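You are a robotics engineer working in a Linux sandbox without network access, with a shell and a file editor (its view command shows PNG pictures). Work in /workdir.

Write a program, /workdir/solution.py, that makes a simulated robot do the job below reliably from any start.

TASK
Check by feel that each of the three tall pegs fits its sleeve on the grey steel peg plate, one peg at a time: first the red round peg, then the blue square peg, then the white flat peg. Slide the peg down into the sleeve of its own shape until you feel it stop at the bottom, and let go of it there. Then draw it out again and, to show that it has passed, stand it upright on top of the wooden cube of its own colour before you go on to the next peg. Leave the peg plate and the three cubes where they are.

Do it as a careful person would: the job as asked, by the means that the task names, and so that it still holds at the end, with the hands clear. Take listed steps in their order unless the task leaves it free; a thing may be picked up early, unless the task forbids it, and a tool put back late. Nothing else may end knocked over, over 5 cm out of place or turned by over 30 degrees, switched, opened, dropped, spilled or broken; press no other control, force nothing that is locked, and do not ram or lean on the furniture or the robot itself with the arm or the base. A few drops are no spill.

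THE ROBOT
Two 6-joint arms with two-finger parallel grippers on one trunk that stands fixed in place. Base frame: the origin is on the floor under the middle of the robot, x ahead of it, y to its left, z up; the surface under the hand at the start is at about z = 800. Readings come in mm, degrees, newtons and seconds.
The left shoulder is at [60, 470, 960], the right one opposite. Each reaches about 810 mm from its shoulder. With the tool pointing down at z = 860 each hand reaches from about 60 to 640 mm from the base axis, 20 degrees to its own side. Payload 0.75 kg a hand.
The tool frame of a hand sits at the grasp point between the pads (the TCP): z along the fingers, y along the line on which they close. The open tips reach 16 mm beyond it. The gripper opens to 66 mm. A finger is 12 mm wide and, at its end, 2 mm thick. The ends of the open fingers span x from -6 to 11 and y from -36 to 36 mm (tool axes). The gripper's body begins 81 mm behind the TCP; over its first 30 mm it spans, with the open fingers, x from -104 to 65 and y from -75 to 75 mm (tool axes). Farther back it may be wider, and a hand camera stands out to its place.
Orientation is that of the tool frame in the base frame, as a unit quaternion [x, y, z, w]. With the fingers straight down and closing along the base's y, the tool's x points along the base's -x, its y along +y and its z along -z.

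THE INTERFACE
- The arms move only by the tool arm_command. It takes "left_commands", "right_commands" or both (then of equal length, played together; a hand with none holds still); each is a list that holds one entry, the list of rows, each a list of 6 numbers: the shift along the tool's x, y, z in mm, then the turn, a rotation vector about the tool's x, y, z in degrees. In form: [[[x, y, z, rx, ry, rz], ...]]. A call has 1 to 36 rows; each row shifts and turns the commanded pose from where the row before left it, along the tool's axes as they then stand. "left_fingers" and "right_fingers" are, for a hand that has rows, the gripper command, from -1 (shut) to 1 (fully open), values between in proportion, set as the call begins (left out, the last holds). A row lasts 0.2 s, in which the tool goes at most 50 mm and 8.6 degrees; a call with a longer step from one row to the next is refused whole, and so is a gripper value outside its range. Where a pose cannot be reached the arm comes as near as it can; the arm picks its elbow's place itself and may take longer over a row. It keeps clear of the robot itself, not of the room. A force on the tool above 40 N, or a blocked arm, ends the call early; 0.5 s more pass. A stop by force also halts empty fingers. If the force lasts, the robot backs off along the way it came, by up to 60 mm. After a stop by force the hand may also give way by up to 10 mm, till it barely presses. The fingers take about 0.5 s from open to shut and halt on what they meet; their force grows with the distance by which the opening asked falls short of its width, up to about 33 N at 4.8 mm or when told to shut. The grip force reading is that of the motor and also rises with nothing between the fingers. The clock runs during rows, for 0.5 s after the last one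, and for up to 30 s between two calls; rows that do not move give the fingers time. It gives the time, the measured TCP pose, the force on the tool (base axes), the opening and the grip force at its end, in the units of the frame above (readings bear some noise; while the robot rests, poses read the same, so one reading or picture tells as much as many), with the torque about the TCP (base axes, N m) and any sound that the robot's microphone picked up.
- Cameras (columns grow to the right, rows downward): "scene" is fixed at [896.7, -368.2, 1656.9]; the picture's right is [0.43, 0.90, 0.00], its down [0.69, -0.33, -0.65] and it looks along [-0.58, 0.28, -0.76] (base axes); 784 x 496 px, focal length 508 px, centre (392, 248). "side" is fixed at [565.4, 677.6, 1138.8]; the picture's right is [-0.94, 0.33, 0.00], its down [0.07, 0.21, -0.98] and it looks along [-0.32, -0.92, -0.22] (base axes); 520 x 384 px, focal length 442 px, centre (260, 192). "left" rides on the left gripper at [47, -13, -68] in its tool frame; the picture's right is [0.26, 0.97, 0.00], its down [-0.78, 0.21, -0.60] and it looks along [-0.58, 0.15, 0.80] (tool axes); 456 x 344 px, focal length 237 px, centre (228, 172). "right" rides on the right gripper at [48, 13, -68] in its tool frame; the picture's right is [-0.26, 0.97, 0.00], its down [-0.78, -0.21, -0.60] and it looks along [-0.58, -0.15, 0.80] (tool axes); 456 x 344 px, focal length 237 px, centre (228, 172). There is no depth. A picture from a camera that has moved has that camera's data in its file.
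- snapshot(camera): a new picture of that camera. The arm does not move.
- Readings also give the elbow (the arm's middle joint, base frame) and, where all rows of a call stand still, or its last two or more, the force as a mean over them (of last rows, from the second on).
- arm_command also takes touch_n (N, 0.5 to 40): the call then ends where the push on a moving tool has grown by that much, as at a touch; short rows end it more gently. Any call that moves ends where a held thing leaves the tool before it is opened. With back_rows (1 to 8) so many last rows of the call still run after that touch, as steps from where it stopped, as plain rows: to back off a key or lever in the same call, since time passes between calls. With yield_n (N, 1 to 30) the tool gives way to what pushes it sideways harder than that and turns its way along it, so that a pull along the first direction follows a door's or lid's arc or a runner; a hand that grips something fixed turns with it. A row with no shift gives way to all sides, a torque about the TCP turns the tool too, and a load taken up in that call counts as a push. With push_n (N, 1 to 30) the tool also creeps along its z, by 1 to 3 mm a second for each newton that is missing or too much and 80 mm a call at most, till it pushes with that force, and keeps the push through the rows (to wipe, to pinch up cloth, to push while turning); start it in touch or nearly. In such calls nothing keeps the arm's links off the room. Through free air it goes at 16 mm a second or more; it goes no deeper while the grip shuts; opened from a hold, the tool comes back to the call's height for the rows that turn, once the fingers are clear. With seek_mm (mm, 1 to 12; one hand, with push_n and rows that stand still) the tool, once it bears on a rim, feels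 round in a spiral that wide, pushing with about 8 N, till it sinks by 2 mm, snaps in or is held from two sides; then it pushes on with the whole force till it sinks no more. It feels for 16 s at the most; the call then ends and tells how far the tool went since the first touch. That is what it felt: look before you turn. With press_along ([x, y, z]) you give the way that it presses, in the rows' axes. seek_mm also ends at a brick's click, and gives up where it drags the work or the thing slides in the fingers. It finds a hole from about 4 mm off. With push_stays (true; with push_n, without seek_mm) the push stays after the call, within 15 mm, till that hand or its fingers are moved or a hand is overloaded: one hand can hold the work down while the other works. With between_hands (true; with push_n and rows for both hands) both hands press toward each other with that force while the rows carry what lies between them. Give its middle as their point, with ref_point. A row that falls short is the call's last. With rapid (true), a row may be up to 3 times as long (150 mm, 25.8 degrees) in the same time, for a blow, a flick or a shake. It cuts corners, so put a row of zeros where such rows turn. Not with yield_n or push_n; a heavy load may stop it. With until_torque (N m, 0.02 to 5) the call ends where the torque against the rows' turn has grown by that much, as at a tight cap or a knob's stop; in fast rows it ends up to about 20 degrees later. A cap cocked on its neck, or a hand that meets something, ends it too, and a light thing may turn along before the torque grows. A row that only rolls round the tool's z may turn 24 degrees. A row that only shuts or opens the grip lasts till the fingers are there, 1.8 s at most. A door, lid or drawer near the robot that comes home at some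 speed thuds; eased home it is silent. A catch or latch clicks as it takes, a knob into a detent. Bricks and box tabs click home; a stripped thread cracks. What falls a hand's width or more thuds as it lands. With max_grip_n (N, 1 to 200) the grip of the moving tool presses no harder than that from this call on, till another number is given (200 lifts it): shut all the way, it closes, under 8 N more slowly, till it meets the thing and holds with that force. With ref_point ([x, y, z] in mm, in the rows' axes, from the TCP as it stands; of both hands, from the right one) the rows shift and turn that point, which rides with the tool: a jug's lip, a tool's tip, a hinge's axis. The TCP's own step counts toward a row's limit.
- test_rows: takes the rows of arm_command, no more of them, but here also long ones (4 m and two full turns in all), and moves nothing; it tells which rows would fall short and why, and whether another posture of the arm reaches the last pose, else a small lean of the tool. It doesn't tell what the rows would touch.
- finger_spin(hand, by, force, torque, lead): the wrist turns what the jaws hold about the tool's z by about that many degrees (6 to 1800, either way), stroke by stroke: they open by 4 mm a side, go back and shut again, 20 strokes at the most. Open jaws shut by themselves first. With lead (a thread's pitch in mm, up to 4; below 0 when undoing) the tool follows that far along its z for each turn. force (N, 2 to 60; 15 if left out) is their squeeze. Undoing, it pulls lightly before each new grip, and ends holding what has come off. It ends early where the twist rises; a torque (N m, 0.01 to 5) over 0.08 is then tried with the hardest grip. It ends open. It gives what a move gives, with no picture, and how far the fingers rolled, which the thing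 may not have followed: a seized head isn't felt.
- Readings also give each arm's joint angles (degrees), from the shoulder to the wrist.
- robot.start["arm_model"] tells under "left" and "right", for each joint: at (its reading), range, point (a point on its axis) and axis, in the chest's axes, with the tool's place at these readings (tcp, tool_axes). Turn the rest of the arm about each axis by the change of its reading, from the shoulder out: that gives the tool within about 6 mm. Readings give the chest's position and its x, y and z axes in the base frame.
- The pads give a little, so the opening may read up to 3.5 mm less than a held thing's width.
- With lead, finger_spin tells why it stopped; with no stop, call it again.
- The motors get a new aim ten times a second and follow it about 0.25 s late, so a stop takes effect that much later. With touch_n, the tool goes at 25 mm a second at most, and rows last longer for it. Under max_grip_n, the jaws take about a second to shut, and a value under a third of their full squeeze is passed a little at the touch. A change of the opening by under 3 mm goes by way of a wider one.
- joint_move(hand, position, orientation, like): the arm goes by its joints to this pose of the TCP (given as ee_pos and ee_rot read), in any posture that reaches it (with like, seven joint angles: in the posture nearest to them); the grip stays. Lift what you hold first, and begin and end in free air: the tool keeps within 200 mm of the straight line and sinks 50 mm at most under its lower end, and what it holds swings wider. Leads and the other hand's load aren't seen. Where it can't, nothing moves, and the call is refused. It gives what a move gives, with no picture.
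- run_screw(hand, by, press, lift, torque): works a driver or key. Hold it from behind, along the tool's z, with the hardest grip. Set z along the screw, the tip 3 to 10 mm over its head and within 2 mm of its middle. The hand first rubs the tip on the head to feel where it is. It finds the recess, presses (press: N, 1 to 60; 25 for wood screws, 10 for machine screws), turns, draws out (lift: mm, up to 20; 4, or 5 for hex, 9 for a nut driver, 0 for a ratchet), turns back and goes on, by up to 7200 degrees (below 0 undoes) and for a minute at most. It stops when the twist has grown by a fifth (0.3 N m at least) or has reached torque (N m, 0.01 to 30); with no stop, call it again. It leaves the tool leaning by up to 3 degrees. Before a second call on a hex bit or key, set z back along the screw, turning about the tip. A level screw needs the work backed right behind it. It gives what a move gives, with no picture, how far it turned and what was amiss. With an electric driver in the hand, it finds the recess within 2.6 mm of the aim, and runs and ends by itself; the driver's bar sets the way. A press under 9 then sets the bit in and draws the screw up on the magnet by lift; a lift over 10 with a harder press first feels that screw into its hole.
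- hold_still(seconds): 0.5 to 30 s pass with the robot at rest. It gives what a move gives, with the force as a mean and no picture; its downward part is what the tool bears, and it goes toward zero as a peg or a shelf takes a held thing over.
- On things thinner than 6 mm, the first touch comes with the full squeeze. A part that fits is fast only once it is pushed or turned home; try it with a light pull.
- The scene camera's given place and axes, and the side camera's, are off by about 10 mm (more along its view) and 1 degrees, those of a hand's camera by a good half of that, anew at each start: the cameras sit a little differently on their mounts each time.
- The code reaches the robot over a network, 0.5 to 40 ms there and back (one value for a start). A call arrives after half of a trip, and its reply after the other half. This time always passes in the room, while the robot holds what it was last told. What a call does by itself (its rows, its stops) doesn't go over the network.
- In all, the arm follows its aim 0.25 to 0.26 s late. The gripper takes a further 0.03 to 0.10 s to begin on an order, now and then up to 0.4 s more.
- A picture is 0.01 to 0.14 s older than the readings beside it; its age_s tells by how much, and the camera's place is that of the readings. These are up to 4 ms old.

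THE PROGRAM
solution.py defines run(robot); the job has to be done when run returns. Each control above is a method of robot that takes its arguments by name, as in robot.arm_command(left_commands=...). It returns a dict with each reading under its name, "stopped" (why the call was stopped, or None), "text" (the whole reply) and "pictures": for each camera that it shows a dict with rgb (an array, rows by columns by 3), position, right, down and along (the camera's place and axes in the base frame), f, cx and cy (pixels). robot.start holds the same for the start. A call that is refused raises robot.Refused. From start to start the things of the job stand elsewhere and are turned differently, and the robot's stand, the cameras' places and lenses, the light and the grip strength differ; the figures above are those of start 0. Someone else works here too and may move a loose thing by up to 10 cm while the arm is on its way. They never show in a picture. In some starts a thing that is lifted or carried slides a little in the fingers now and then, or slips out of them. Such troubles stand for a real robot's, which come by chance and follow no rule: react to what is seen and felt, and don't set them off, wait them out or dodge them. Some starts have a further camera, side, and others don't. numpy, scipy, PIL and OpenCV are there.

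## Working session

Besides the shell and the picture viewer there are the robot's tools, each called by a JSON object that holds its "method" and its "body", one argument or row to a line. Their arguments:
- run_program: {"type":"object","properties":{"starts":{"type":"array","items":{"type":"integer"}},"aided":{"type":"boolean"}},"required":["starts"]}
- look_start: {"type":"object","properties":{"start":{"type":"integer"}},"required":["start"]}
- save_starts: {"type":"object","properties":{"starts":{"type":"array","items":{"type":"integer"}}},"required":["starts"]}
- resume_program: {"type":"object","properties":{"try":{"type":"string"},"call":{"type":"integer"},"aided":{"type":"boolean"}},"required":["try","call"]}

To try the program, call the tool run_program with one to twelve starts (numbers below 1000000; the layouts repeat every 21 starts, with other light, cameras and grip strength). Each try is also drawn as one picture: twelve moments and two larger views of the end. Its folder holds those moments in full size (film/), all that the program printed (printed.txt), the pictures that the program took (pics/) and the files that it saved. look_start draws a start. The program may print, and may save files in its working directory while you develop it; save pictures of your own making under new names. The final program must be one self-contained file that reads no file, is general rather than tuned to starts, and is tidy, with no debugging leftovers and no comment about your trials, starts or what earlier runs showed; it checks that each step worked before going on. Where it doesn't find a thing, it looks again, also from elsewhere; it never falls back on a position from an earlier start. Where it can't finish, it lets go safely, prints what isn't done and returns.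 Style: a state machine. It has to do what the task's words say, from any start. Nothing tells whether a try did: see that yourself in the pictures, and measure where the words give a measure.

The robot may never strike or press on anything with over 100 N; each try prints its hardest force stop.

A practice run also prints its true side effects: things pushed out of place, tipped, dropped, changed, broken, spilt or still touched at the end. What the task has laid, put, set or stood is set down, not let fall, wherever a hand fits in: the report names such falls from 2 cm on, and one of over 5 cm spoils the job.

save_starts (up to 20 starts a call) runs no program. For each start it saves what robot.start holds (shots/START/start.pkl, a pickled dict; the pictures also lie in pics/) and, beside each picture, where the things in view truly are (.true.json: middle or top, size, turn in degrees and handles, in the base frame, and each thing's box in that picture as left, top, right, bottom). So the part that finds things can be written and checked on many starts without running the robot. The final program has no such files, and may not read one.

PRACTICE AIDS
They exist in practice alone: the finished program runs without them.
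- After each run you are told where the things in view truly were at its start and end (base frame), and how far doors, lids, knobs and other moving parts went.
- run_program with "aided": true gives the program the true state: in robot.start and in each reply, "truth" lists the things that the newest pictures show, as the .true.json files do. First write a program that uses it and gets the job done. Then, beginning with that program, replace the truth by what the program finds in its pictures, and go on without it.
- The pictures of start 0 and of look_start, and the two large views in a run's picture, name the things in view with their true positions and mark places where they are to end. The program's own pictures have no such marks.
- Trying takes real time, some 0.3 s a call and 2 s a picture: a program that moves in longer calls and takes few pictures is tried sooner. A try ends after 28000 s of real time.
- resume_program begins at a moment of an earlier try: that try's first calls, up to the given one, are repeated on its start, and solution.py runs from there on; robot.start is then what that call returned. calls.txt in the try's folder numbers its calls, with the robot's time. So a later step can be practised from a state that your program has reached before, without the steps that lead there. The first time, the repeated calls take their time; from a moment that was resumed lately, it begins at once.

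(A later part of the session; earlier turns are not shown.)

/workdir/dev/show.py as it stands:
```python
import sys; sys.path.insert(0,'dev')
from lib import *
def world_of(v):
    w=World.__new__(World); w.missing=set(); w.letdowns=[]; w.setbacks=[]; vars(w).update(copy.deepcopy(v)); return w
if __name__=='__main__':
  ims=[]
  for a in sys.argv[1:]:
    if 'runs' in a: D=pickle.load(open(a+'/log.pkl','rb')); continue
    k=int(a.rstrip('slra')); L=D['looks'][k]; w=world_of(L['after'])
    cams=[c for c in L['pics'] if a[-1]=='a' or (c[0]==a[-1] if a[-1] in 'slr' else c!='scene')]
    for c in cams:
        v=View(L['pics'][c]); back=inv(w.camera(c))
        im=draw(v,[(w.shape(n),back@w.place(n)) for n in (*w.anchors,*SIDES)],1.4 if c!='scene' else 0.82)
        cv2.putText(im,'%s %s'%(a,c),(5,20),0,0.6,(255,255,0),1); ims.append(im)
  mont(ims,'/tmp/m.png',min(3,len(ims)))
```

{"method": "run_program", "body": {
  "starts": [63,64,65,66,67,77,78,79,80,81,82,76],
  "aided": true
}}

```text
start 63: the program ran to its end; ended at 511 s after 308 calls; force stops 0; side effects: none; picture: runs/016_start63/film.png
truly, at the start (base frame, mm): red round peg middle [247.0, 30.0, 837.0], turned -25.0 degrees; round sleeve top [312.0, -150.0, 813.0], turned 0.0 degrees; red wooden block middle [612.0, 39.0, 822.0], turned 73.0 degrees; blue square peg middle [319.0, -439.0, 837.0], turned 165.0 degrees; square sleeve top [382.0, -150.0, 813.0], turned 0.0 degrees; blue wooden block middle [616.0, -36.0, 822.0], turned 170.0 degrees; white flat peg middle [455.0, -293.0, 837.0], turned 169.0 degrees; flat sleeve top [452.0, -150.0, 813.0], turned 0.0 degrees; white wooden block middle [652.0, -165.0, 822.0], turned -10.0 degrees; peg plate middle [382.0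, -150.0, 819.0], turned 0.0 degrees
truly, at the end (base frame, mm): red round peg middle [614.0, 36.0, 882.0], turned -134.0 degrees; round sleeve top [312.0, -150.0, 813.0], turned 0.0 degrees; red wooden block middle [612.0, 39.0, 822.0], turned 73.0 degrees; blue square peg middle [616.0, -38.0, 882.0], turned 125.0 degrees; square sleeve top [382.0, -150.0, 813.0], turned 0.0 degrees; blue wooden block middle [616.0, -36.0, 822.0], turned 170.0 degrees; white flat peg middle [652.0, -166.0, 882.0], turned -160.0 degrees; flat sleeve top [452.0, -150.0, 813.0], turned 0.0 degrees; white wooden block middle [652.0, -165.0, 822.0], turned -10.0 degrees; peg plate middle [382.0, -150.0, 819.0], turned 0.0 degrees
The red peg went down to the bottom of its sleeve.
The red peg did not stop at its seat.
The red peg did not stop at its seat.
The red peg stands on the red cube.
The blue peg went down to the bottom of its sleeve.
The blue peg stands on the blue cube.
The white peg went down to the bottom of its sleeve.
The white peg stands on the white cube.

start 64: the program ran to its end; ended at 394 s after 253 calls; force stops 0; side effects: none; picture: runs/016_start64/film.png
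truly, at the start (base frame, mm): red round peg middle [266.0, 243.0, 837.0], turned -16.0 degrees; round sleeve top [260.0, 21.0, 813.0], turned 0.0 degrees; red wooden block middle [498.0, 296.0, 822.0], turned -26.0 degrees; blue square peg middle [272.0, -246.0, 837.0], turned -82.0 degrees; square sleeve top [330.0, 21.0, 813.0], turned 0.0 degrees; blue wooden block middle [581.0, 46.0, 822.0], turned -78.0 degrees; white flat peg middle [443.0, -151.0, 837.0], turned 107.0 degrees; flat sleeve top [400.0, 21.0, 813.0], turned 0.0 degrees; white wooden block middle [513.0, -17.0, 822.0], turned 83.0 degrees; peg plate middle [330.0, 21.0, 819.0], turned 0.0 degrees
truly, at the end (base frame, mm): red round peg middle [499.0, 295.0, 882.0], turned -137.0 degrees; round sleeve top [260.0, 21.0, 813.0], turned 0.0 degrees; red wooden block middle [498.0, 296.0, 822.0], turned -26.0 degrees; blue square peg middle [583.0, 46.0, 882.0], turned -109.0 degrees; square sleeve top [330.0, 21.0, 813.0], turned 0.0 degrees; blue wooden block middle [581.0, 46.0, 822.0], turned -78.0 degrees; white flat peg middle [514.0, -17.0, 882.0], turned 38.0 degrees; flat sleeve top [400.0, 22.0, 813.0], turned 0.0 degrees; white wooden block middle [513.0, -17.0, 822.0], turned 83.0 degrees; peg plate middle [330.0, 21.0, 819.0], turned 0.0 degrees
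The red peg went down to the bottom of its sleeve.
The red peg stands on the red cube.
The blue peg went down to the bottom of its sleeve.
The blue peg stands on the blue cube.
The white peg went down to the bottom of its sleeve.
The white peg stands on the white cube.

start 65: the program ran to its end; ended at 383 s after 245 calls; force stops 0; side effects: none; picture: runs/016_start65/film.png
truly, at the start (base frame, mm): red round peg middle [230.0, 107.0, 837.0], turned 98.0 degrees; round sleeve top [260.0, -36.0, 813.0], turned 0.0 degrees; red wooden block middle [383.0, 136.0, 822.0], turned 119.0 degrees; blue square peg middle [401.0, -120.0, 837.0], turned -136.0 degrees; square sleeve top [330.0, -36.0, 813.0], turned 0.0 degrees; blue wooden block middle [591.0, -9.0, 822.0], turned -76.0 degrees; white flat peg middle [486.0, -97.0, 837.0], turned 82.0 degrees; flat sleeve top [400.0, -36.0, 813.0], turned 0.0 degrees; white wooden block middle [600.0, -98.0, 822.0], turned -1.0 degrees; peg plate middle [330.0, -36.0, 819.0], turned 0.0 degrees
truly, at the end (base frame, mm): red round peg middle [384.0, 135.0, 882.0], turned 128.0 degrees; round sleeve top [260.0, -36.0, 813.0], turned 0.0 degrees; red wooden block middle [383.0, 136.0, 822.0], turned 120.0 degrees; blue square peg middle [590.0, -8.0, 882.0], turned -47.0 degrees; square sleeve top [330.0, -36.0, 813.0], turned 0.0 degrees; blue wooden block middle [591.0, -9.0, 822.0], turned -76.0 degrees; white flat peg middle [600.0, -97.0, 882.0], turned 30.0 degrees; flat sleeve top [400.0, -35.0, 813.0], turned 0.0 degrees; white wooden block middle [600.0, -98.0, 822.0], turned -1.0 degrees; upper clamp knob middle [289.0, -645.0, 1109.0], turned to 0.0 degrees (shut 0.0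, open 180.0); peg plate middle [330.0, -36.0, 819.0], turned 0.0 degrees
truly, parts that move: upper clamp knob turns from 0 (shut) to 180 (open) degrees: 0 at the start, 0 to 0 on the way, 0 at the end
The red peg went down to the bottom of its sleeve.
The red peg stands on the red cube.
The blue peg went down to the bottom of its sleeve.
The blue peg stands on the blue cube.
The white peg went down to the bottom of its sleeve.
The white peg stands on the white cube.

start 66: the program ran to its end; ended at 429 s after 276 calls; force stops 0; side effects: none; picture: runs/016_start66/film.png
truly, at the start (base frame, mm): red round peg middle [297.0, 278.0, 837.0], turned -136.0 degrees; round sleeve top [310.0, 143.0, 813.0], turned 0.0 degrees; red wooden block middle [434.0, 274.0, 822.0], turned -159.0 degrees; blue square peg middle [412.0, 40.0, 837.0], turned 66.0 degrees; square sleeve top [380.0, 143.0, 813.0], turned 0.0 degrees; blue wooden block middle [554.0, 26.0, 822.0], turned -96.0 degrees; white flat peg middle [597.0, -53.0, 837.0], turned 109.0 degrees; flat sleeve top [450.0, 143.0, 813.0], turned 0.0 degrees; white wooden block middle [590.0, 96.0, 822.0], turned 65.0 degrees; peg plate middle [380.0, 143.0, 819.0], turned 0.0 degrees
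truly, at the end (base frame, mm): red round peg middle [436.0, 273.0, 882.0], turned -149.0 degrees; round sleeve top [310.0, 143.0, 813.0], turned 0.0 degrees; red wooden block middle [434.0, 274.0, 822.0], turned -159.0 degrees; blue square peg middle [555.0, 24.0, 882.0], turned 53.0 degrees; square sleeve top [380.0, 143.0, 813.0], turned 0.0 degrees; blue wooden block middle [554.0, 26.0, 822.0], turned -96.0 degrees; white flat peg middle [592.0, 94.0, 882.0], turned 125.0 degrees; flat sleeve top [450.0, 143.0, 813.0], turned 0.0 degrees; white wooden block middle [590.0, 96.0, 822.0], turned 66.0 degrees; upper clamp knob middle [339.0, -645.0, 1109.0], turned to 0.0 degrees (shut 0.0, open 180.0); peg plate middle [380.0, 143.0, 819.0], turned 0.0 degrees
truly, parts that move: upper clamp knob turns from 0 (shut) to 180 (open) degrees: 0 at the start, 0 to 0 on the way, 0 at the end
The red peg went down to the bottom of its sleeve.
The red peg stands on the red cube.
The blue peg went down to the bottom of its sleeve.
The blue peg stands on the blue cube.
The white peg went down to the bottom of its sleeve.
The white peg stands on the white cube.

start 67: the program ran to its end; ended at 355 s after 240 calls; force stops 0; side effects: none; picture: runs/016_start67/film.png
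truly, at the start (base frame, mm): red round peg middle [334.0, 325.0, 837.0], turned 167.0 degrees; round sleeve top [260.0, 147.0, 813.0], turned 0.0 degrees; red wooden block middle [524.0, 292.0, 822.0], turned -34.0 degrees; blue square peg middle [288.0, -46.0, 837.0], turned 49.0 degrees; square sleeve top [330.0, 147.0, 813.0], turned 0.0 degrees; blue wooden block middle [537.0, 201.0, 822.0], turned 27.0 degrees; white flat peg middle [462.0, 47.0, 837.0], turned -158.0 degrees; flat sleeve top [400.0, 147.0, 813.0], turned 0.0 degrees; white wooden block middle [544.0, 3.0, 822.0], turned 178.0 degrees; peg plate middle [330.0, 147.0, 819.0], turned 0.0 degrees
truly, at the end (base frame, mm): red round peg middle [522.0, 292.0, 882.0], turned 45.0 degrees; round sleeve top [260.0, 147.0, 813.0], turned 0.0 degrees; red wooden block middle [525.0, 292.0, 822.0], turned -34.0 degrees; blue square peg middle [538.0, 202.0, 882.0], turned 102.0 degrees; square sleeve top [330.0, 147.0, 813.0], turned 0.0 degrees; blue wooden block middle [537.0, 201.0, 822.0], turned 27.0 degrees; white flat peg middle [545.0, 3.0, 882.0], turned 134.0 degrees; flat sleeve top [400.0, 147.0, 813.0], turned 0.0 degrees; white wooden block middle [544.0, 3.0, 822.0], turned 178.0 degrees; peg plate middle [330.0, 147.0, 819.0], turned 0.0 degrees
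The red peg went down to the bottom of its sleeve.
The red peg stands on the red cube.
The blue peg went down to the bottom of its sleeve.
The blue peg stands on the blue cube.
The white peg went down to the bottom of its sleeve.
The white peg stands on the white cube.

start 77: the program ran to its end; ended at 435 s after 278 calls; force stops 0; side effects: none; picture: runs/016_start77/film.png
truly, at the start (base frame, mm): red round peg middle [323.0, 224.0, 837.0], turned -53.0 degrees; round sleeve top [260.0, 153.0, 813.0], turned 0.0 degrees; red wooden block middle [581.0, 351.0, 822.0], turned -49.0 degrees; blue square peg middle [222.0, -46.0, 837.0], turned -146.0 degrees; square sleeve top [330.0, 153.0, 813.0], turned 0.0 degrees; blue wooden block middle [561.0, 65.0, 822.0], turned 42.0 degrees; white flat peg middle [419.0, -137.0, 837.0], turned 27.0 degrees; flat sleeve top [400.0, 153.0, 813.0], turned 0.0 degrees; white wooden block middle [385.0, 53.0, 822.0], turned 55.0 degrees; peg plate middle [330.0, 153.0, 819.0], turned 0.0 degrees
truly, at the end (base frame, mm): red round peg middle [579.0, 351.0, 882.0], turned -98.0 degrees; round sleeve top [260.0, 153.0, 813.0], turned 0.0 degrees; red wooden block middle [581.0, 351.0, 822.0], turned -49.0 degrees; blue square peg middle [562.0, 65.0, 882.0], turned -32.0 degrees; square sleeve top [330.0, 153.0, 813.0], turned 0.0 degrees; blue wooden block middle [561.0, 65.0, 822.0], turned 42.0 degrees; white flat peg middle [383.0, 54.0, 882.0], turned 130.0 degrees; flat sleeve top [400.0, 153.0, 813.0], turned 0.0 degrees; white wooden block middle [385.0, 53.0, 822.0], turned 55.0 degrees; peg plate middle [330.0, 153.0, 819.0], turned 0.0 degrees; upper clamp knob middle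 [289.0, -695.0, 1109.0], turned to 0.0 degrees (shut 0.0, open 180.0)
truly, parts that move: upper clamp knob turns from 0 (shut) to 180 (open) degrees: 0 at the start, 0 to 0 on the way, 0 at the end
The red peg went down to the bottom of its sleeve.
The red peg stands on the red cube.
The blue peg went down to the bottom of its sleeve.
The blue peg stands on the blue cube.
The white peg went down to the bottom of its sleeve.
The white peg stands on the white cube.

start 78: the program ran to its end; ended at 437 s after 275 calls; force stops 0; side effects: none; picture: runs/016_start78/film.png
truly, at the start (base frame, mm): red round peg middle [369.0, 272.0, 837.0], turned -96.0 degrees; round sleeve top [260.0, 116.0, 813.0], turned 0.0 degrees; red wooden block middle [467.0, 261.0, 822.0], turned 169.0 degrees; blue square peg middle [244.0, -139.0, 837.0], turned 165.0 degrees; square sleeve top [330.0, 116.0, 813.0], turned 0.0 degrees; blue wooden block middle [519.0, 154.0, 822.0], turned -100.0 degrees; white flat peg middle [441.0, -139.0, 837.0], turned 143.0 degrees; flat sleeve top [400.0, 116.0, 813.0], turned 0.0 degrees; white wooden block middle [583.0, -39.0, 822.0], turned 40.0 degrees; peg plate middle [330.0, 116.0, 819.0], turned 0.0 degrees
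truly, at the end (base frame, mm): red round peg middle [466.0, 261.0, 882.0], turned -117.0 degrees; round sleeve top [260.0, 116.0, 813.0], turned 0.0 degrees; red wooden block middle [467.0, 261.0, 822.0], turned 169.0 degrees; blue square peg middle [518.0, 155.0, 882.0], turned -129.0 degrees; square sleeve top [330.0, 116.0, 813.0], turned 0.0 degrees; blue wooden block middle [519.0, 154.0, 822.0], turned -99.0 degrees; white flat peg middle [582.0, -39.0, 882.0], turned -80.0 degrees; flat sleeve top [400.0, 116.0, 813.0], turned 0.0 degrees; white wooden block middle [583.0, -39.0, 822.0], turned 40.0 degrees; peg plate middle [330.0, 116.0, 819.0], turned 0.0 degrees
The red peg went down to the bottom of its sleeve.
The red peg stands on the red cube.
The blue peg went down to the bottom of its sleeve.
The blue peg stands on the blue cube.
The white peg went down to the bottom of its sleeve.
The white peg stands on the white cube.

start 79: the program ran to its end; ended at 381 s after 244 calls; force stops 0; side effects: none; picture: runs/016_start79/film.png
truly, at the start (base frame, mm): red round peg middle [340.0, 205.0, 837.0], turned 87.0 degrees; round sleeve top [260.0, 2.0, 813.0], turned 0.0 degrees; red wooden block middle [401.0, 157.0, 822.0], turned 33.0 degrees; blue square peg middle [314.0, -119.0, 837.0], turned 40.0 degrees; square sleeve top [330.0, 2.0, 813.0], turned 0.0 degrees; blue wooden block middle [381.0, 85.0, 822.0], turned -3.0 degrees; white flat peg middle [424.0, -112.0, 837.0], turned -139.0 degrees; flat sleeve top [400.0, 2.0, 813.0], turned 0.0 degrees; white wooden block middle [537.0, -138.0, 822.0], turned 29.0 degrees; peg plate middle [330.0, 2.0, 819.0], turned 0.0 degrees
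truly, at the end (base frame, mm): red round peg middle [402.0, 158.0, 882.0], turned 112.0 degrees; round sleeve top [260.0, 2.0, 813.0], turned 0.0 degrees; red wooden block middle [401.0, 157.0, 822.0], turned 33.0 degrees; blue square peg middle [384.0, 83.0, 882.0], turned 88.0 degrees; square sleeve top [330.0, 2.0, 813.0], turned 0.0 degrees; blue wooden block middle [381.0, 85.0, 822.0], turned -3.0 degrees; white flat peg middle [538.0, -137.0, 882.0], turned 119.0 degrees; flat sleeve top [400.0, 2.0, 813.0], turned 0.0 degrees; white wooden block middle [537.0, -138.0, 822.0], turned 29.0 degrees; upper clamp knob middle [289.0, -695.0, 1109.0], turned to 0.0 degrees (shut 0.0, open 180.0); peg plate middle [330.0, 2.0, 819.0], turned 0.0 degrees
truly, parts that move: upper clamp knob turns from 0 (shut) to 180 (open) degrees: 0 at the start, 0 to 0 on the way, 0 at the end
The red peg went down to the bottom of its sleeve.
The red peg stands on the red cube.
The blue peg went down to the bottom of its sleeve.
The blue peg stands on the blue cube.
The white peg went down to the bottom of its sleeve.
The white peg stands on the white cube.

start 80: the program ran to its end; ended at 594 s after 384 calls; force stops 0; side effects: none; picture: runs/016_start80/film.png
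truly, at the start (base frame, mm): red round peg middle [294.0, 236.0, 837.0], turned 155.0 degrees; round sleeve top [260.0, 112.0, 813.0], turned 0.0 degrees; red wooden block middle [580.0, 329.0, 822.0], turned 76.0 degrees; blue square peg middle [229.0, -107.0, 837.0], turned 11.0 degrees; square sleeve top [330.0, 112.0, 813.0], turned 0.0 degrees; blue wooden block middle [532.0, 176.0, 822.0], turned -160.0 degrees; white flat peg middle [352.0, -181.0, 837.0], turned 176.0 degrees; flat sleeve top [400.0, 112.0, 813.0], turned 0.0 degrees; white wooden block middle [399.0, -13.0, 822.0], turned -59.0 degrees; peg plate middle [330.0, 112.0, 819.0], turned 0.0 degrees
truly, at the end (base frame, mm): red round peg middle [579.0, 329.0, 882.0], turned 97.0 degrees; round sleeve top [260.0, 112.0, 813.0], turned 0.0 degrees; red wooden block middle [580.0, 329.0, 822.0], turned 76.0 degrees; blue square peg middle [531.0, 177.0, 882.0], turned 65.0 degrees; square sleeve top [330.0, 112.0, 813.0], turned 0.0 degrees; blue wooden block middle [532.0, 176.0, 822.0], turned -160.0 degrees; white flat peg middle [399.0, -13.0, 882.0], turned -59.0 degrees; flat sleeve top [400.0, 112.0, 813.0], turned 0.0 degrees; white wooden block middle [399.0, -13.0, 822.0], turned -59.0 degrees; peg plate middle [330.0, 112.0, 819.0], turned 0.0 degrees; upper clamp knob middle [289.0, -695.0, 1109.0], turned to 0.0 degrees (shut 0.0, open 180.0)
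truly, parts that move: upper clamp knob turns from 0 (shut) to 180 (open) degrees: 0 at the start, 0 to 0 on the way, 0 at the end
The red peg went down to the bottom of its sleeve.
The red peg stands on the red cube.
The blue peg did not stop at its seat.
The blue peg did not stop at its seat.
The blue peg did not stop at its seat.
The blue peg went down to the bottom of its sleeve.
LOWER went wrong: the blue peg is not in the fingers
The blue peg stands on the blue cube.
The white peg went down to the bottom of its sleeve.
The white peg stands on the white cube.

start 81: the program ran to its end; ended at 371 s after 242 calls; force stops 0; side effects: none; picture: runs/016_start81/film.png
truly, at the start (base frame, mm): red round peg middle [328.0, 423.0, 837.0], turned -39.0 degrees; round sleeve top [260.0, 143.0, 813.0], turned 0.0 degrees; red wooden block middle [478.0, 243.0, 822.0], turned 158.0 degrees; blue square peg middle [327.0, -60.0, 837.0], turned -12.0 degrees; square sleeve top [330.0, 143.0, 813.0], turned 0.0 degrees; blue wooden block middle [555.0, 204.0, 822.0], turned 44.0 degrees; white flat peg middle [362.0, 50.0, 837.0], turned -129.0 degrees; flat sleeve top [400.0, 143.0, 813.0], turned 0.0 degrees; white wooden block middle [520.0, 52.0, 822.0], turned -104.0 degrees; peg plate middle [330.0, 143.0, 819.0], turned 0.0 degrees
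truly, at the end (base frame, mm): red round peg middle [477.0, 243.0, 882.0], turned 152.0 degrees; round sleeve top [260.0, 143.0, 813.0], turned 0.0 degrees; red wooden block middle [478.0, 243.0, 822.0], turned 158.0 degrees; blue square peg middle [553.0, 203.0, 882.0], turned -31.0 degrees; square sleeve top [330.0, 143.0, 813.0], turned 0.0 degrees; blue wooden block middle [555.0, 204.0, 822.0], turned 44.0 degrees; white flat peg middle [519.0, 52.0, 882.0], turned -45.0 degrees; flat sleeve top [400.0, 143.0, 813.0], turned 0.0 degrees; white wooden block middle [520.0, 52.0, 822.0], turned -104.0 degrees; peg plate middle [330.0, 143.0, 819.0], turned 0.0 degrees
The red peg went down to the bottom of its sleeve.
The red peg stands on the red cube.
The blue peg went down to the bottom of its sleeve.
The blue peg stands on the blue cube.
The white peg went down to the bottom of its sleeve.
The white peg stands on the white cube.

start 82: the program ran to its end; ended at 939 s after 534 calls; force stops 0; side effects: none; picture: runs/016_start82/film.png
truly, at the start (base frame, mm): red round peg middle [330.0, 305.0, 837.0], turned 118.0 degrees; round sleeve top [357.0, 100.0, 813.0], turned 0.0 degrees; red wooden block middle [631.0, 201.0, 822.0], turned 178.0 degrees; blue square peg middle [350.0, -54.0, 837.0], turned -52.0 degrees; square sleeve top [427.0, 100.0, 813.0], turned 0.0 degrees; blue wooden block middle [649.0, 97.0, 822.0], turned 85.0 degrees; white flat peg middle [504.0, -171.0, 837.0], turned 37.0 degrees; flat sleeve top [497.0, 100.0, 813.0], turned 0.0 degrees; white wooden block middle [540.0, -12.0, 822.0], turned 134.0 degrees; peg plate middle [427.0, 100.0, 819.0], turned 0.0 degrees
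truly, at the end (base frame, mm): red round peg middle [630.0, 202.0, 882.0], turned 31.0 degrees; round sleeve top [357.0, 100.0, 813.0], turned 0.0 degrees; red wooden block middle [631.0, 201.0, 822.0], turned 178.0 degrees; blue square peg middle [650.0, 97.0, 882.0], turned 84.0 degrees; square sleeve top [427.0, 100.0, 813.0], turned 0.0 degrees; blue wooden block middle [649.0, 97.0, 822.0], turned 85.0 degrees; white flat peg middle [540.0, -12.0, 882.0], turned 150.0 degrees; flat sleeve top [497.0, 100.0, 813.0], turned 0.0 degrees; white wooden block middle [540.0, -12.0, 822.0], turned 135.0 degrees; upper clamp knob middle [339.0, -645.0, 1109.0], turned to 0.0 degrees (shut 0.0, open 180.0); peg plate middle [427.0, 100.0, 819.0], turned 0.0 degrees
truly, parts that move: upper clamp knob turns from 0 (shut) to 180 (open) degrees: 0 at the start, 0 to 0 on the way, 0 at the end
The red peg went down to the bottom of its sleeve.
The red peg stands on the red cube.
The blue peg went down to the bottom of its sleeve.
The blue peg stands on the blue cube.
The white peg did not stop at its seat.
The white peg did not stop at its seat.
The white peg did not stop at its seat.
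The white peg did not stop at its seat.
The white peg did not stop at its seat.
The white peg did not stop at its seat.
The white peg did not stop at its seat.
The white peg did not stop at its seat.
The white peg did not stop at its seat.
The white peg did not stop at its seat.
The white peg did not stop at its seat.
The white peg did not stop at its seat.
The white peg did not stop at its seat.
The white peg did not stop at its seat.
The white peg did not stop at its seat.
The white peg did not stop at its seat.
The white peg did not stop at its seat.
The white peg met the rim of its sleeve.
The white peg went down to the bottom of its sleeve.
The white peg stands on the white cube.

start 76: the program ran to its end; ended at 406 s after 259 calls; force stops 0; side effects: none; picture: runs/016_start76/film.png
truly, at the start (base frame, mm): red round peg middle [392.0, 65.0, 837.0], turned 114.0 degrees; round sleeve top [260.0, -102.0, 813.0], turned 0.0 degrees; red wooden block middle [596.0, 80.0, 822.0], turned -79.0 degrees; blue square peg middle [293.0, -392.0, 837.0], turned 1.0 degrees; square sleeve top [330.0, -102.0, 813.0], turned 0.0 degrees; blue wooden block middle [605.0, -57.0, 822.0], turned -144.0 degrees; white flat peg middle [421.0, -243.0, 837.0], turned 78.0 degrees; flat sleeve top [400.0, -102.0, 813.0], turned 0.0 degrees; white wooden block middle [364.0, -225.0, 822.0], turned 28.0 degrees; peg plate middle [330.0, -102.0, 819.0], turned 0.0 degrees; upper clamp knob middle [289.0, -695.0, 1109.0], turned to 0.0 degrees (shut 0.0, open 180.0)
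truly, at the end (base frame, mm): red round peg middle [596.0, 80.0, 882.0], turned 62.0 degrees; round sleeve top [260.0, -102.0, 813.0], turned 0.0 degrees; red wooden block middle [596.0, 80.0, 822.0], turned -79.0 degrees; blue square peg middle [607.0, -57.0, 882.0], turned -69.0 degrees; square sleeve top [330.0, -102.0, 813.0], turned 0.0 degrees; blue wooden block middle [605.0, -57.0, 822.0], turned -144.0 degrees; white flat peg middle [365.0, -225.0, 882.0], turned -153.0 degrees; flat sleeve top [400.0, -102.0, 813.0], turned 0.0 degrees; white wooden block middle [364.0, -225.0, 822.0], turned 28.0 degrees; peg plate middle [330.0, -102.0, 819.0], turned 0.0 degrees; upper clamp knob middle [289.0, -695.0, 1109.0], turned to 0.0 degrees (shut 0.0, open 180.0)
truly, parts that move: upper clamp knob turns from 0 (shut) to 180 (open) degrees: 0 at the start, 0 to 0 on the way, 0 at the end
The red peg met the rim of its sleeve.
The red peg went down to the bottom of its sleeve.
The red peg stands on the red cube.
The blue peg went down to the bottom of its sleeve.
The blue peg stands on the blue cube.
The white peg went down to the bottom of its sleeve.
The white peg stands on the white cube.
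```

```bash
cd /workdir && for s in 63 80 82; do echo "#### $s"; f=runs/016_start$s/trace.txt; n=$(grep -n "did not stop" $f | head -1 | cut -d: -f1); sed -n "$((n-34)),$((n+12))p" $f | grep -v "^     [0-9]* [lr] to.*xx" | cut -c1-215 | awk '/^     [0-9]/{c++; if(c>2){last=$0; next}} {if(last!="")print last; last=""; if($0!~/^     [0-9]/)c=0; print}' | tail -27; done
```

```text
#### 63
== CARRY call 88 cpu 77 [('red peg', 'red cube')]
     89 l to [519.2 120.4 946.9] err [-1.5  0.4  1.2] [ 0.07 -0.32  0.64 -1.8   0.07  1.47] F [2.8, -0.7, 4.8] w 19.4
   look#16 2s  red cube [ 3.9 -2.1 -0.1] ['0.34/0.66', '0.34/0.66', '0.34/0.66'] | red peg [-3.4  8.9 11.1] ['0.47/0.53'] | blue peg [-5.5  0.8  0. ] ['0.36/0.39']
     92 l to [618.7  34.7 944. ] err [-0.3  1.1 -3.2] [ 0.04 -0.05  0.61 -0.21 -0.31 -0.37] F [-26.2, 15.7, -0.7] w 19.4
== ALIGN call 92 cpu 79 [('red peg', 'red cube')]
     93 l to [619.3  34.8 914.9] err [ 0.6 -0.1 -1.1] [ 0.05  0.14  0.11 -0.75 -0.29  0.12] F [-2.1, 1.6, 4.8] w 19.4
   look#17 1s  red cube [ 4.7 -2.3 -0.2] ['0.13/0.15'] | blue cube [ 3.9 -2.2  0. ] ['0.49/0.60'] | red peg [-3.2  9.3  7.7] ['0.51/0.53'] | blue peg [-4.7  2.1 -0. ] ['0.36/0.39']
     96 l to [620.   34.8 904.6] err [ 0.4 -1.7 -0. ] [-0.14  0.14 -0.03 -0.62 -0.51  0.19] F [16.2, -9.2, 5.4] w 19.4
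   look#18 1s  red cube [ 4.4 -2.3 -0.2] ['0.12/0.15'] | blue cube [ 3.8 -2.3  0. ] ['0.52/0.62'] | red peg [-2.9  8.4  6.6] ['0.51/0.52'] | blue peg [-4.1  2.2 -0. ] ['0.36/0.39']
     99 l to [619.   35.4 903.1] err [-0.1 -1.5  0.2] [-0.09  0.21 -0.38 -0.04  0.09 -0.61] F [24.4, -15.0, -3.7] w 19.4
== LOWER call 99 cpu 81 [('red peg', 'red cube')]
     100 l to [619.   35.4 901.5] err [-0.  -1.   1.9] [-0.01 -0.07  0.07 -0.94 -0.11  0.54] F [25.3, -13.1, -3.7] w 19.4
     101 l to [619.1  36.  899.4] err [-0.2 -1.   4.2] [-0.08 -0.43  0.33 -0.68 -0.36  0.24] F [19.4, -10.4, -0.7] w 19.4
     103 l to [619.2  36.6 895.4] err [-0.1 -1.8  8.2] [-0.07 -0.58 -0.01 -0.71  0.01  0.23] F [-13.9, 7.0, 6.8] w 19.4
PRINT The red peg did not stop at its seat.
     105 l to [618.9  35.4 923.4] err [-1.2  1.3 -7.3] [ 0.05  0.3   0.52 -0.13 -0.01  0.07] F [-2.3, 1.3, -7.5] w 19.4
== PLAN call 105 cpu 82 [('red peg', 'red cube')]
   plan left tilt 55 w 21 base red cube cost 3.5 seat [620.   33.7 882.3]
== CARRY call 105 cpu 82 [('red peg', 'red cube')]
     106 l to [591.8 200.7 947.4] err [-0.6  0.5 -1.3] [ 0.18  0.18  0.05 -0.45  0.49  0.43] F [20.0, -6.3, -3.9] w 19.4
   look#19 1s  red cube [ 2.7 -1.9 -0.2] ['0.71/0.76'] | red peg [-1.6  5.4  5.3] ['0.50/0.52']
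     109 l to [614.4  37.9 943.8] err [ 0.2  1.  -0.9] [ 0.04 -0.08  0.23  0.17 -0.1  -0.48] F [-21.7, 13.0, 0.2] w 19.4
== ALIGN call 109 cpu 83 [('red peg', 'red cube')]
     110 l to [615.4  37.3 915. ] err [ 0.2 -0.2  0. ] [-0.03 -0.06  0.23 -0.43 -0.38  0.45] F [-8.6, 5.1, 2.9] w 19.4
   look#20 1s  red cube [ 2.9 -2.  -0.2] ['0.19/0.19'] | red peg [-2.2  4.8  5.8] ['0.51/0.52']
     113 l to [615.5  37.4 904.5] err [-0.3 -0.5 -1. ] [-0.09  0.1  -0.12  0.46 -0.02 -0.58] F [-2.9, 0.6, 3.9] w 19.4
   look#21 1s  red cube [ 2.  -2.  -0.2] ['0.16/0.17'] | red peg [-0.6  3.   4.8] ['0.51/0.52']
#### 80
   plan left tilt 18 w 25 base plate cost 0.5 seat [329.  109.8 850.6]
== CARRY call 98 cpu 66 [('blue peg', 'plate')]
     99 l to [299.7  60.  950. ] err [-0.5 -0.9  2.2] [-0.01 -0.08 -0.36 -0.3   0.3   0.52] F [5.4, -11.4, -2.9] w 24.1
   look#19 2s  plate [-0.5  0.8 -0.3] ['0.56/0.57'] | blue peg [-0.6  0.1 -4.9] ['0.41/0.68', '0.42/0.68', '0.42/0.68']
     102 l to [329.2 109.9 940.7] err [-1.9 -0.5 -4.3] [-0.13  0.49  0.02 -0.34  0.05 -0.04] F [7.6, -15.0, -0.5] w 24.1
== ALIGN call 102 cpu 68 [('blue peg', 'plate')]
     103 l to [329.2 109.9 912.8] err [0.7 0.9 3.2] [ 0.16 -0.58  0.24 -0.02 -0.18  0.01] F [0.8, -1.9, 5.2] w 24.1
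   look#20 1s  plate [-0.6  0.7 -0.3] ['0.43/0.44'] | blue peg [-0.5  0.6 -5.4] ['0.35/0.68', '0.35/0.68', '0.48/0.68']
     106 l to [330.1 109.9 901.8] err [-0.3 -0.4  2.1] [ 0.03 -0.34  0.09 -0.21 -0.13 -0.08] F [0.2, -2.4, 4.5] w 24.1
   look#21 2s  plate [-0.7  0.7 -0.3] ['0.42/0.42'] | blue peg [-0.3  0.9 -4.9] ['0.49/0.69', '0.39/0.69', '0.50/0.69']
== LOWER call 108 cpu 71 [('blue peg', 'plate')]
     109 l to [330.2 110.  899.7] err [ 0.4 -0.3  1.5] [ 0.04 -0.19  0.01 -0.02 -0.1   0.29] F [1.1, -2.8, 6.0] w 24.1
     110 l to [330.  110.1 897.8] err [ 0.2 -0.4  0.9] [ 0.02 -0.06 -0.1  -0.09  0.04  0.21] F [-0.9, 1.1, 4.5] w 24.1
     117 l to [330.1 110.2 881.8] err [ 1.4 -0.8  5.4] [ 0.08 -0.51 -0.3  -0.02  0.31  0.44] F [1.3, -4.0, 11.7] w 24.1
PRINT The blue peg did not stop at its seat.
     119 l to [331.2 110.3 920.8] err [-1.2 -1.1  2.1] [-0.06 -0.21 -0.17 -0.46  0.19  0.27] F [-0.1, -0.2, -8.8] w 24.1
== PLAN call 119 cpu 71 [('blue peg', 'plate')]
   plan left tilt 18 w 25 base plate cost 0.4 seat [329.3 109.9 850.7]
== CARRY call 119 cpu 71 [('blue peg', 'plate')]
     120 l to [300.   60.6 951.3] err [ 0.1 -0.7  0.2] [-0.01  0.02 -0.05 -0.   -0.14  0.21] F [-5.8, 15.1, -4.3] w 24.1
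   look#22 2s  plate [-0.7  0.8 -0.3] ['0.56/0.57'] | blue peg [-0.3  0.6 -5.1] ['0.42/0.69', '0.42/0.69', '0.42/0.69']
     123 l to [329.9 110.  940.9] err [-1.  -1.6 -2.9] [-0.16  0.56 -0.31 -0.16  0.17  0.4 ] F [7.0, -13.3, 0.7] w 24.1
== ALIGN call 123 cpu 74 [('blue peg', 'plate')]
     124 l to [330.  110.  912.9] err [ 1.3 -0.   1.5] [ 0.08  0.05 -0.38  0.11  0.4   0.09] F [1.2, -2.3, 5.4] w 24.1
   look#23 1s  plate [-0.4  0.7 -0.3] ['0.43/0.43'] | blue peg [-0.5  0.8 -5.1] ['0.47/0.69', '0.34/0.69', '0.47/0.69']
     127 l to [330.2 110.  901.8] err [ 0.2  0.6 -1.5] [ 0.02  0.1   0.19  0.18 -0.23 -0.23] F [-1.2, -0.3, 2.3] w 24.1
   look#24 2s  plate [-0.4  0.7 -0.3] ['0.41/0.41'] | blue peg [-0.5  0.3 -5.3] ['0.44/0.69', '0.39/0.69', '0.37/0.69']
#### 82
   look#32 1s  plate [-3.3  2.8 -0.5] ['0.38/0.42'] | white peg [-8.9 -3.3  5.6] ['0.40/0.68', '0.63/0.68', '0.63/0.68']
== PLAN call 186 cpu 107 [('white peg', 'plate')]
   plan right tilt 11 w 15 base None cost 3.7 seat [340.8  -2.9 837.5]
== CARRY call 186 cpu 114 [('white peg', 'plate')]
     187 r to [340.6  -3.6 889.4] err [ 0.7  1.  -1. ] [ 0.09  0.36 -0.44 -0.32  0.13  0.52] F [3.1, 4.0, 5.6] w 14.1
== ALIGN call 187 cpu 114 [('white peg', 'plate')]
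     188 r to [340.8  -3.6 861.4] err [-0.4 -0.3  0.5] [ 0.1  -0.06 -0.04 -0.31  0.22  0.01] F [1.9, 3.6, 5.8] w 14.1
   look#33 1s  plate [-3.3  2.8 -0.5] ['0.34/0.49'] | white peg [-3.8 -6.7  5.7] ['0.63/0.69']
     191 r to [340.9  -3.5 850.2] err [0.8 0.4 0.5] [ 0.03 -0.07  0.08 -0.27 -0.29  0.23] F [0.8, 2.2, 5.4] w 14.1
   look#34 1s  plate [-3.4  2.8 -0.5] ['0.35/0.47'] | white peg [-3.5 -6.1  5.4] ['0.63/0.69']
== LOWER call 193 cpu 116 [('white peg', 'plate')]
     194 r to [340.9  -3.3 848.5] err [-0.3 -1.2 -0.4] [ 0.    0.03 -0.02 -0.15  0.35  0.11] F [-6.9, -11.8, 2.1] w 14.1
     195 r to [341.   -2.9 846.5] err [-0.1 -1.2  1.6] [-0.09 -0.23  0.07  0.09  0.35 -0.01] F [-7.6, -12.0, 6.5] w 14.1
     197 r to [341.1  -2.5 842.5] err [1.6 1.7 6. ] [-0.03 -0.55 -0.07 -0.07 -0.22 -0.08] F [1.8, 1.3, 10.2] w 14.1
PRINT The white peg did not stop at its seat.
     199 r to [341.4  -3.1 869.1] err [-0.3 -1.4 -5. ] [ 0.01  0.66 -0.35 -0.22  0.58  0.02] F [-1.0, -2.0, -10.2] w 14.1
== PLAN call 199 cpu 116 [('white peg', 'plate')]
   plan right tilt 11 w 15 base None cost 3.7 seat [340.8  -3.  837.5]
== CARRY call 199 cpu 124 [('white peg', 'plate')]
     200 r to [340.9  -3.3 889.1] err [ 1.1 -0.4  0.1] [-0.04 -0.06  0.11 -0.26 -0.2  -0.01] F [2.6, 4.3, 6.4] w 14.1
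== ALIGN call 200 cpu 124 [('white peg', 'plate')]
     201 r to [340.9  -3.3 861.1] err [ 1.3 -0.5  1.6] [-0.02 -0.17  0.   -0.41 -0.01  0.34] F [2.4, 3.6, 4.7] w 14.1
   look#35 1s  plate [-3.4  2.8 -0.5] ['0.34/0.49'] | white peg [-4.  -6.7  5.4] ['0.64/0.69']
     204 r to [340.9  -3.4 850.2] err [0.2 0.6 2.1] [ 0.14 -0.13 -0.2  -0.44  0.19  0.36] F [2.6, 3.3, 5.9] w 14.1
   look#36 1s  plate [-3.4  2.8 -0.5] ['0.35/0.47'] | white peg [-4.1 -6.8  5.1] ['0.63/0.69']
== LOWER call 206 cpu 126 [('white peg', 'plate')]
     207 r to [340.9  -3.3 848.2] err [-0.2  0.2  0.2] [-0.02  0.09 -0.24  0.16  0.3  -0.13] F [-3.7, -4.7, 3.6] w 14.1
```

```bash
cd /workdir && export OMP_NUM_THREADS=1 && grep -h "look#\|plan \|PRINT" runs/016_start63/trace.txt | sed -n 1,42p | cut -c1-260; python3 dev/show.py runs/016_start63 16 17 19 runs/016_start80 21 runs/016_start82 32 34
```

```text
   look#0 32s  plate [ 3.7  4.7 -0.5] ['0.60/0.77', '0.45/0.74', '0.01/0.64'] | red cube [ 2.7 -2.5 -0.1] ['1.06/1.14', '1.05/1.14', '-0.14/0.40'] | blue cube [ 0.8 -3.2  0. ] ['1.01/1.10', '1.00/1.09', '0.07/0.39'] | red peg [ 4.3  3.2 -0. ] ['0.33/0.41', '0.
   plan right tilt 7 w 21 base plate cost 0.0 seat [ 319.3 -150.5  850.4]
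   look#1 2s  plate [ 2.7  4.5 -0.5] ['0.37/0.41'] | red cube [ 3.3 -2.5 -0.1] ['0.42/0.44'] | red peg [ 4.4  4.2 -0. ] ['0.49/0.69'] | blue peg [-4.2  6.4 -0. ] ['0.35/0.39']
   look#2 1s  plate [ 1.9  4.1 -0.5] ['0.38/0.41'] | red peg [ 3.2  4.6 -0. ] ['0.69/0.78'] | blue peg [-4.8  5.7 -0. ] ['0.36/0.39']
   look#3 1s  plate [ 1.3  3.9 -0.4] ['0.37/0.41'] | red peg [ 2.6  5.9 -1.4] ['0.49/0.67', '0.50/0.67', '0.50/0.67'] | blue peg [-5.1  5.3  0. ] ['0.36/0.39']
   plan right tilt 8 w 21 base plate cost 0.0 seat [ 320.2 -151.1  850.4]
   look#4 1s  plate [-0.2  3.4 -0.5] ['0.57/0.62'] | red peg [ 0.9  5.2 -1. ] ['0.60/0.66'] | blue peg [-5.8  4.4  0. ] ['0.35/0.39']
   look#5 1s  plate [-0.7  3.2 -0.5] ['0.56/0.61'] | red peg [ 0.1  4.7 -0.1] ['0.59/0.68', '0.59/0.68', '0.61/0.68'] | blue peg [-5.9  3.6  0. ] ['0.35/0.39']
   look#6 1s  plate [-0.7  3.1 -0.5] ['0.55/0.61'] | red peg [-0.1  4.9 -0.5] ['0.60/0.68'] | blue peg [-5.8  3.4  0. ] ['0.36/0.39']
   look#7 1s  red peg [-0.5  4.4 -0.5] ['0.71/0.77'] | blue peg [-5.6  3.1  0. ] ['0.36/0.39']
PRINT The red peg went down to the bottom of its sleeve.
   plan left tilt 60 w 21 base red cube cost 4.6 seat [623.5  31.1 882.4]
   look#8 2s  plate [-0.6  4.  -0.5] ['0.31/0.36'] | red cube [ 5.1 -2.3 -0.2] ['0.42/0.44'] | red peg [-0.3  6.  -0.3] ['0.12/0.71', '0.12/0.71', '0.12/0.71'] | blue peg [-8.7  4.8 -0. ] ['0.56/0.81']
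   look#9 2s MISSED ['red peg'] missing {'red peg'} plate [-0.7  3.9 -0.5] ['0.23/0.31'] | red cube [ 5.2 -2.3 -0.2] ['0.42/0.44'] | red peg [-0.4  5.9 -0.3] ['-0.17/0.48', '-0.17/0.48', '-0.17/0.48'] | blue peg [-8.7  4.7 -0. ] ['0.31/0.51']
   look#10 1s  red cube [ 5.4 -1.8 -0.1] ['0.77/0.82'] | red peg [-0.7  5.5 -0.3] ['0.54/0.72'] | blue peg [-8.6  4.  -0. ] ['0.35/0.39']
   plan left tilt 60 w 21 base red cube cost 4.6 seat [626.8  30.6 882.3]
   look#11 3s  red cube [ 5.  -1.8 -0.2] ['0.42/0.44'] | red peg [-0.6  5.  -0.2] ['0.06/0.67', '0.05/0.67', '0.07/0.67'] | blue peg [-7.7  3.8  0. ] ['0.20/0.81', '0.20/0.81', '0.20/0.81']
   look#12 4s  red cube [ 6.  -1.7 -0.2] ['0.41/0.44'] | blue cube [ 4.3 -1.7 -0.1] ['0.42/0.44'] | red peg [-4.6 10.6 18.1] ['-0.17/0.48', '-0.17/0.48', '-0.17/0.48'] | blue peg [-6.8  3.8 -0.1] ['0.20/0.83', '0.20/0.83', '0.20/0.83']
   plan left tilt 53 w 21 base red cube cost 4.4 seat [624.6  32.  882.3]
   look#13 3s  red cube [ 4.2 -3.  -0.2] ['0.32/0.70', '0.32/0.70', '0.32/0.70'] | blue cube [ 2.8 -2.9 -0.1] ['0.29/0.79', '0.29/0.79', '0.29/0.79'] | red peg [-5.1  4.2 19.9] ['0.14/0.95', '0.17/0.95', '0.59/0.95'] | blue peg [-6.5  0.8 -0.1] ['0.39/0.49']
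   look#14 3s  red cube [ 4.1 -2.6 -0.2] ['0.40/0.50'] | red peg [-4.7  4.  19.5] ['0.29/0.89', '0.29/0.89', '0.29/0.89'] | blue peg [-5.7  1.2 -0. ] ['0.36/0.39']
   look#15 3s  red cube [ 3.5 -2.3 -0.2] ['0.42/0.44'] | red peg [-3.1  5.5 18.3] ['0.41/0.76', '0.41/0.76', '0.41/0.76'] | blue peg [-5.3  0.6 -0. ] ['0.36/0.39']
   plan left tilt 54 w 21 base red cube cost 3.5 seat [619.   33.6 882.3]
   look#16 2s  red cube [ 3.9 -2.1 -0.1] ['0.34/0.66', '0.34/0.66', '0.34/0.66'] | red peg [-3.4  8.9 11.1] ['0.47/0.53'] | blue peg [-5.5  0.8  0. ] ['0.36/0.39']
   look#17 1s  red cube [ 4.7 -2.3 -0.2] ['0.13/0.15'] | blue cube [ 3.9 -2.2  0. ] ['0.49/0.60'] | red peg [-3.2  9.3  7.7] ['0.51/0.53'] | blue peg [-4.7  2.1 -0. ] ['0.36/0.39']
   look#18 1s  red cube [ 4.4 -2.3 -0.2] ['0.12/0.15'] | blue cube [ 3.8 -2.3  0. ] ['0.52/0.62'] | red peg [-2.9  8.4  6.6] ['0.51/0.52'] | blue peg [-4.1  2.2 -0. ] ['0.36/0.39']
PRINT The red peg did not stop at its seat.
   plan left tilt 55 w 21 base red cube cost 3.5 seat [620.   33.7 882.3]
   look#19 1s  red cube [ 2.7 -1.9 -0.2] ['0.71/0.76'] | red peg [-1.6  5.4  5.3] ['0.50/0.52']
   look#20 1s  red cube [ 2.9 -2.  -0.2] ['0.19/0.19'] | red peg [-2.2  4.8  5.8] ['0.51/0.52']
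   look#21 1s  red cube [ 2.  -2.  -0.2] ['0.16/0.17'] | red peg [-0.6  3.   4.8] ['0.51/0.52']
PRINT The red peg did not stop at its seat.
   plan left tilt 56 w 21 base red cube cost 3.1 seat [615.3  36.3 882.4]
   look#22 2s  red cube [ 1.1 -1.5 -0.1] ['0.71/0.75'] | red peg [-0.1  0.9  2.9] ['0.44/0.70', '0.44/0.70', '0.61/0.70']
   look#23 1s  red cube [ 2.  -1.4 -0.1] ['0.21/0.21'] | red peg [-0.9  1.4  3.8] ['0.50/0.51']
   look#24 1s  red cube [ 1.4 -1.5 -0.2] ['0.18/0.19'] | red peg [-0.4  1.6  3.8] ['0.50/0.52']
   look#25 1s  red peg [ 1.2 -2.3  0.9] ['0.93/1.05']
PRINT The red peg stands on the red cube.
   plan right tilt 7 w 25 base plate cost 0.0 seat [ 381.6 -148.3  850.3]
   look#26 2s  blue peg [-2.4  1.6 -0.1] ['0.67/1.00']
   look#27 1s  blue peg [-2.5  1.3 -0.1] ['0.58/0.78']
   look#28 2s  plate [-1.6  0.9 -0.7] ['0.45/0.59'] | blue peg [-2.3  1.1 -2.2] ['0.56/0.68', '0.56/0.68', '0.56/0.68']
```

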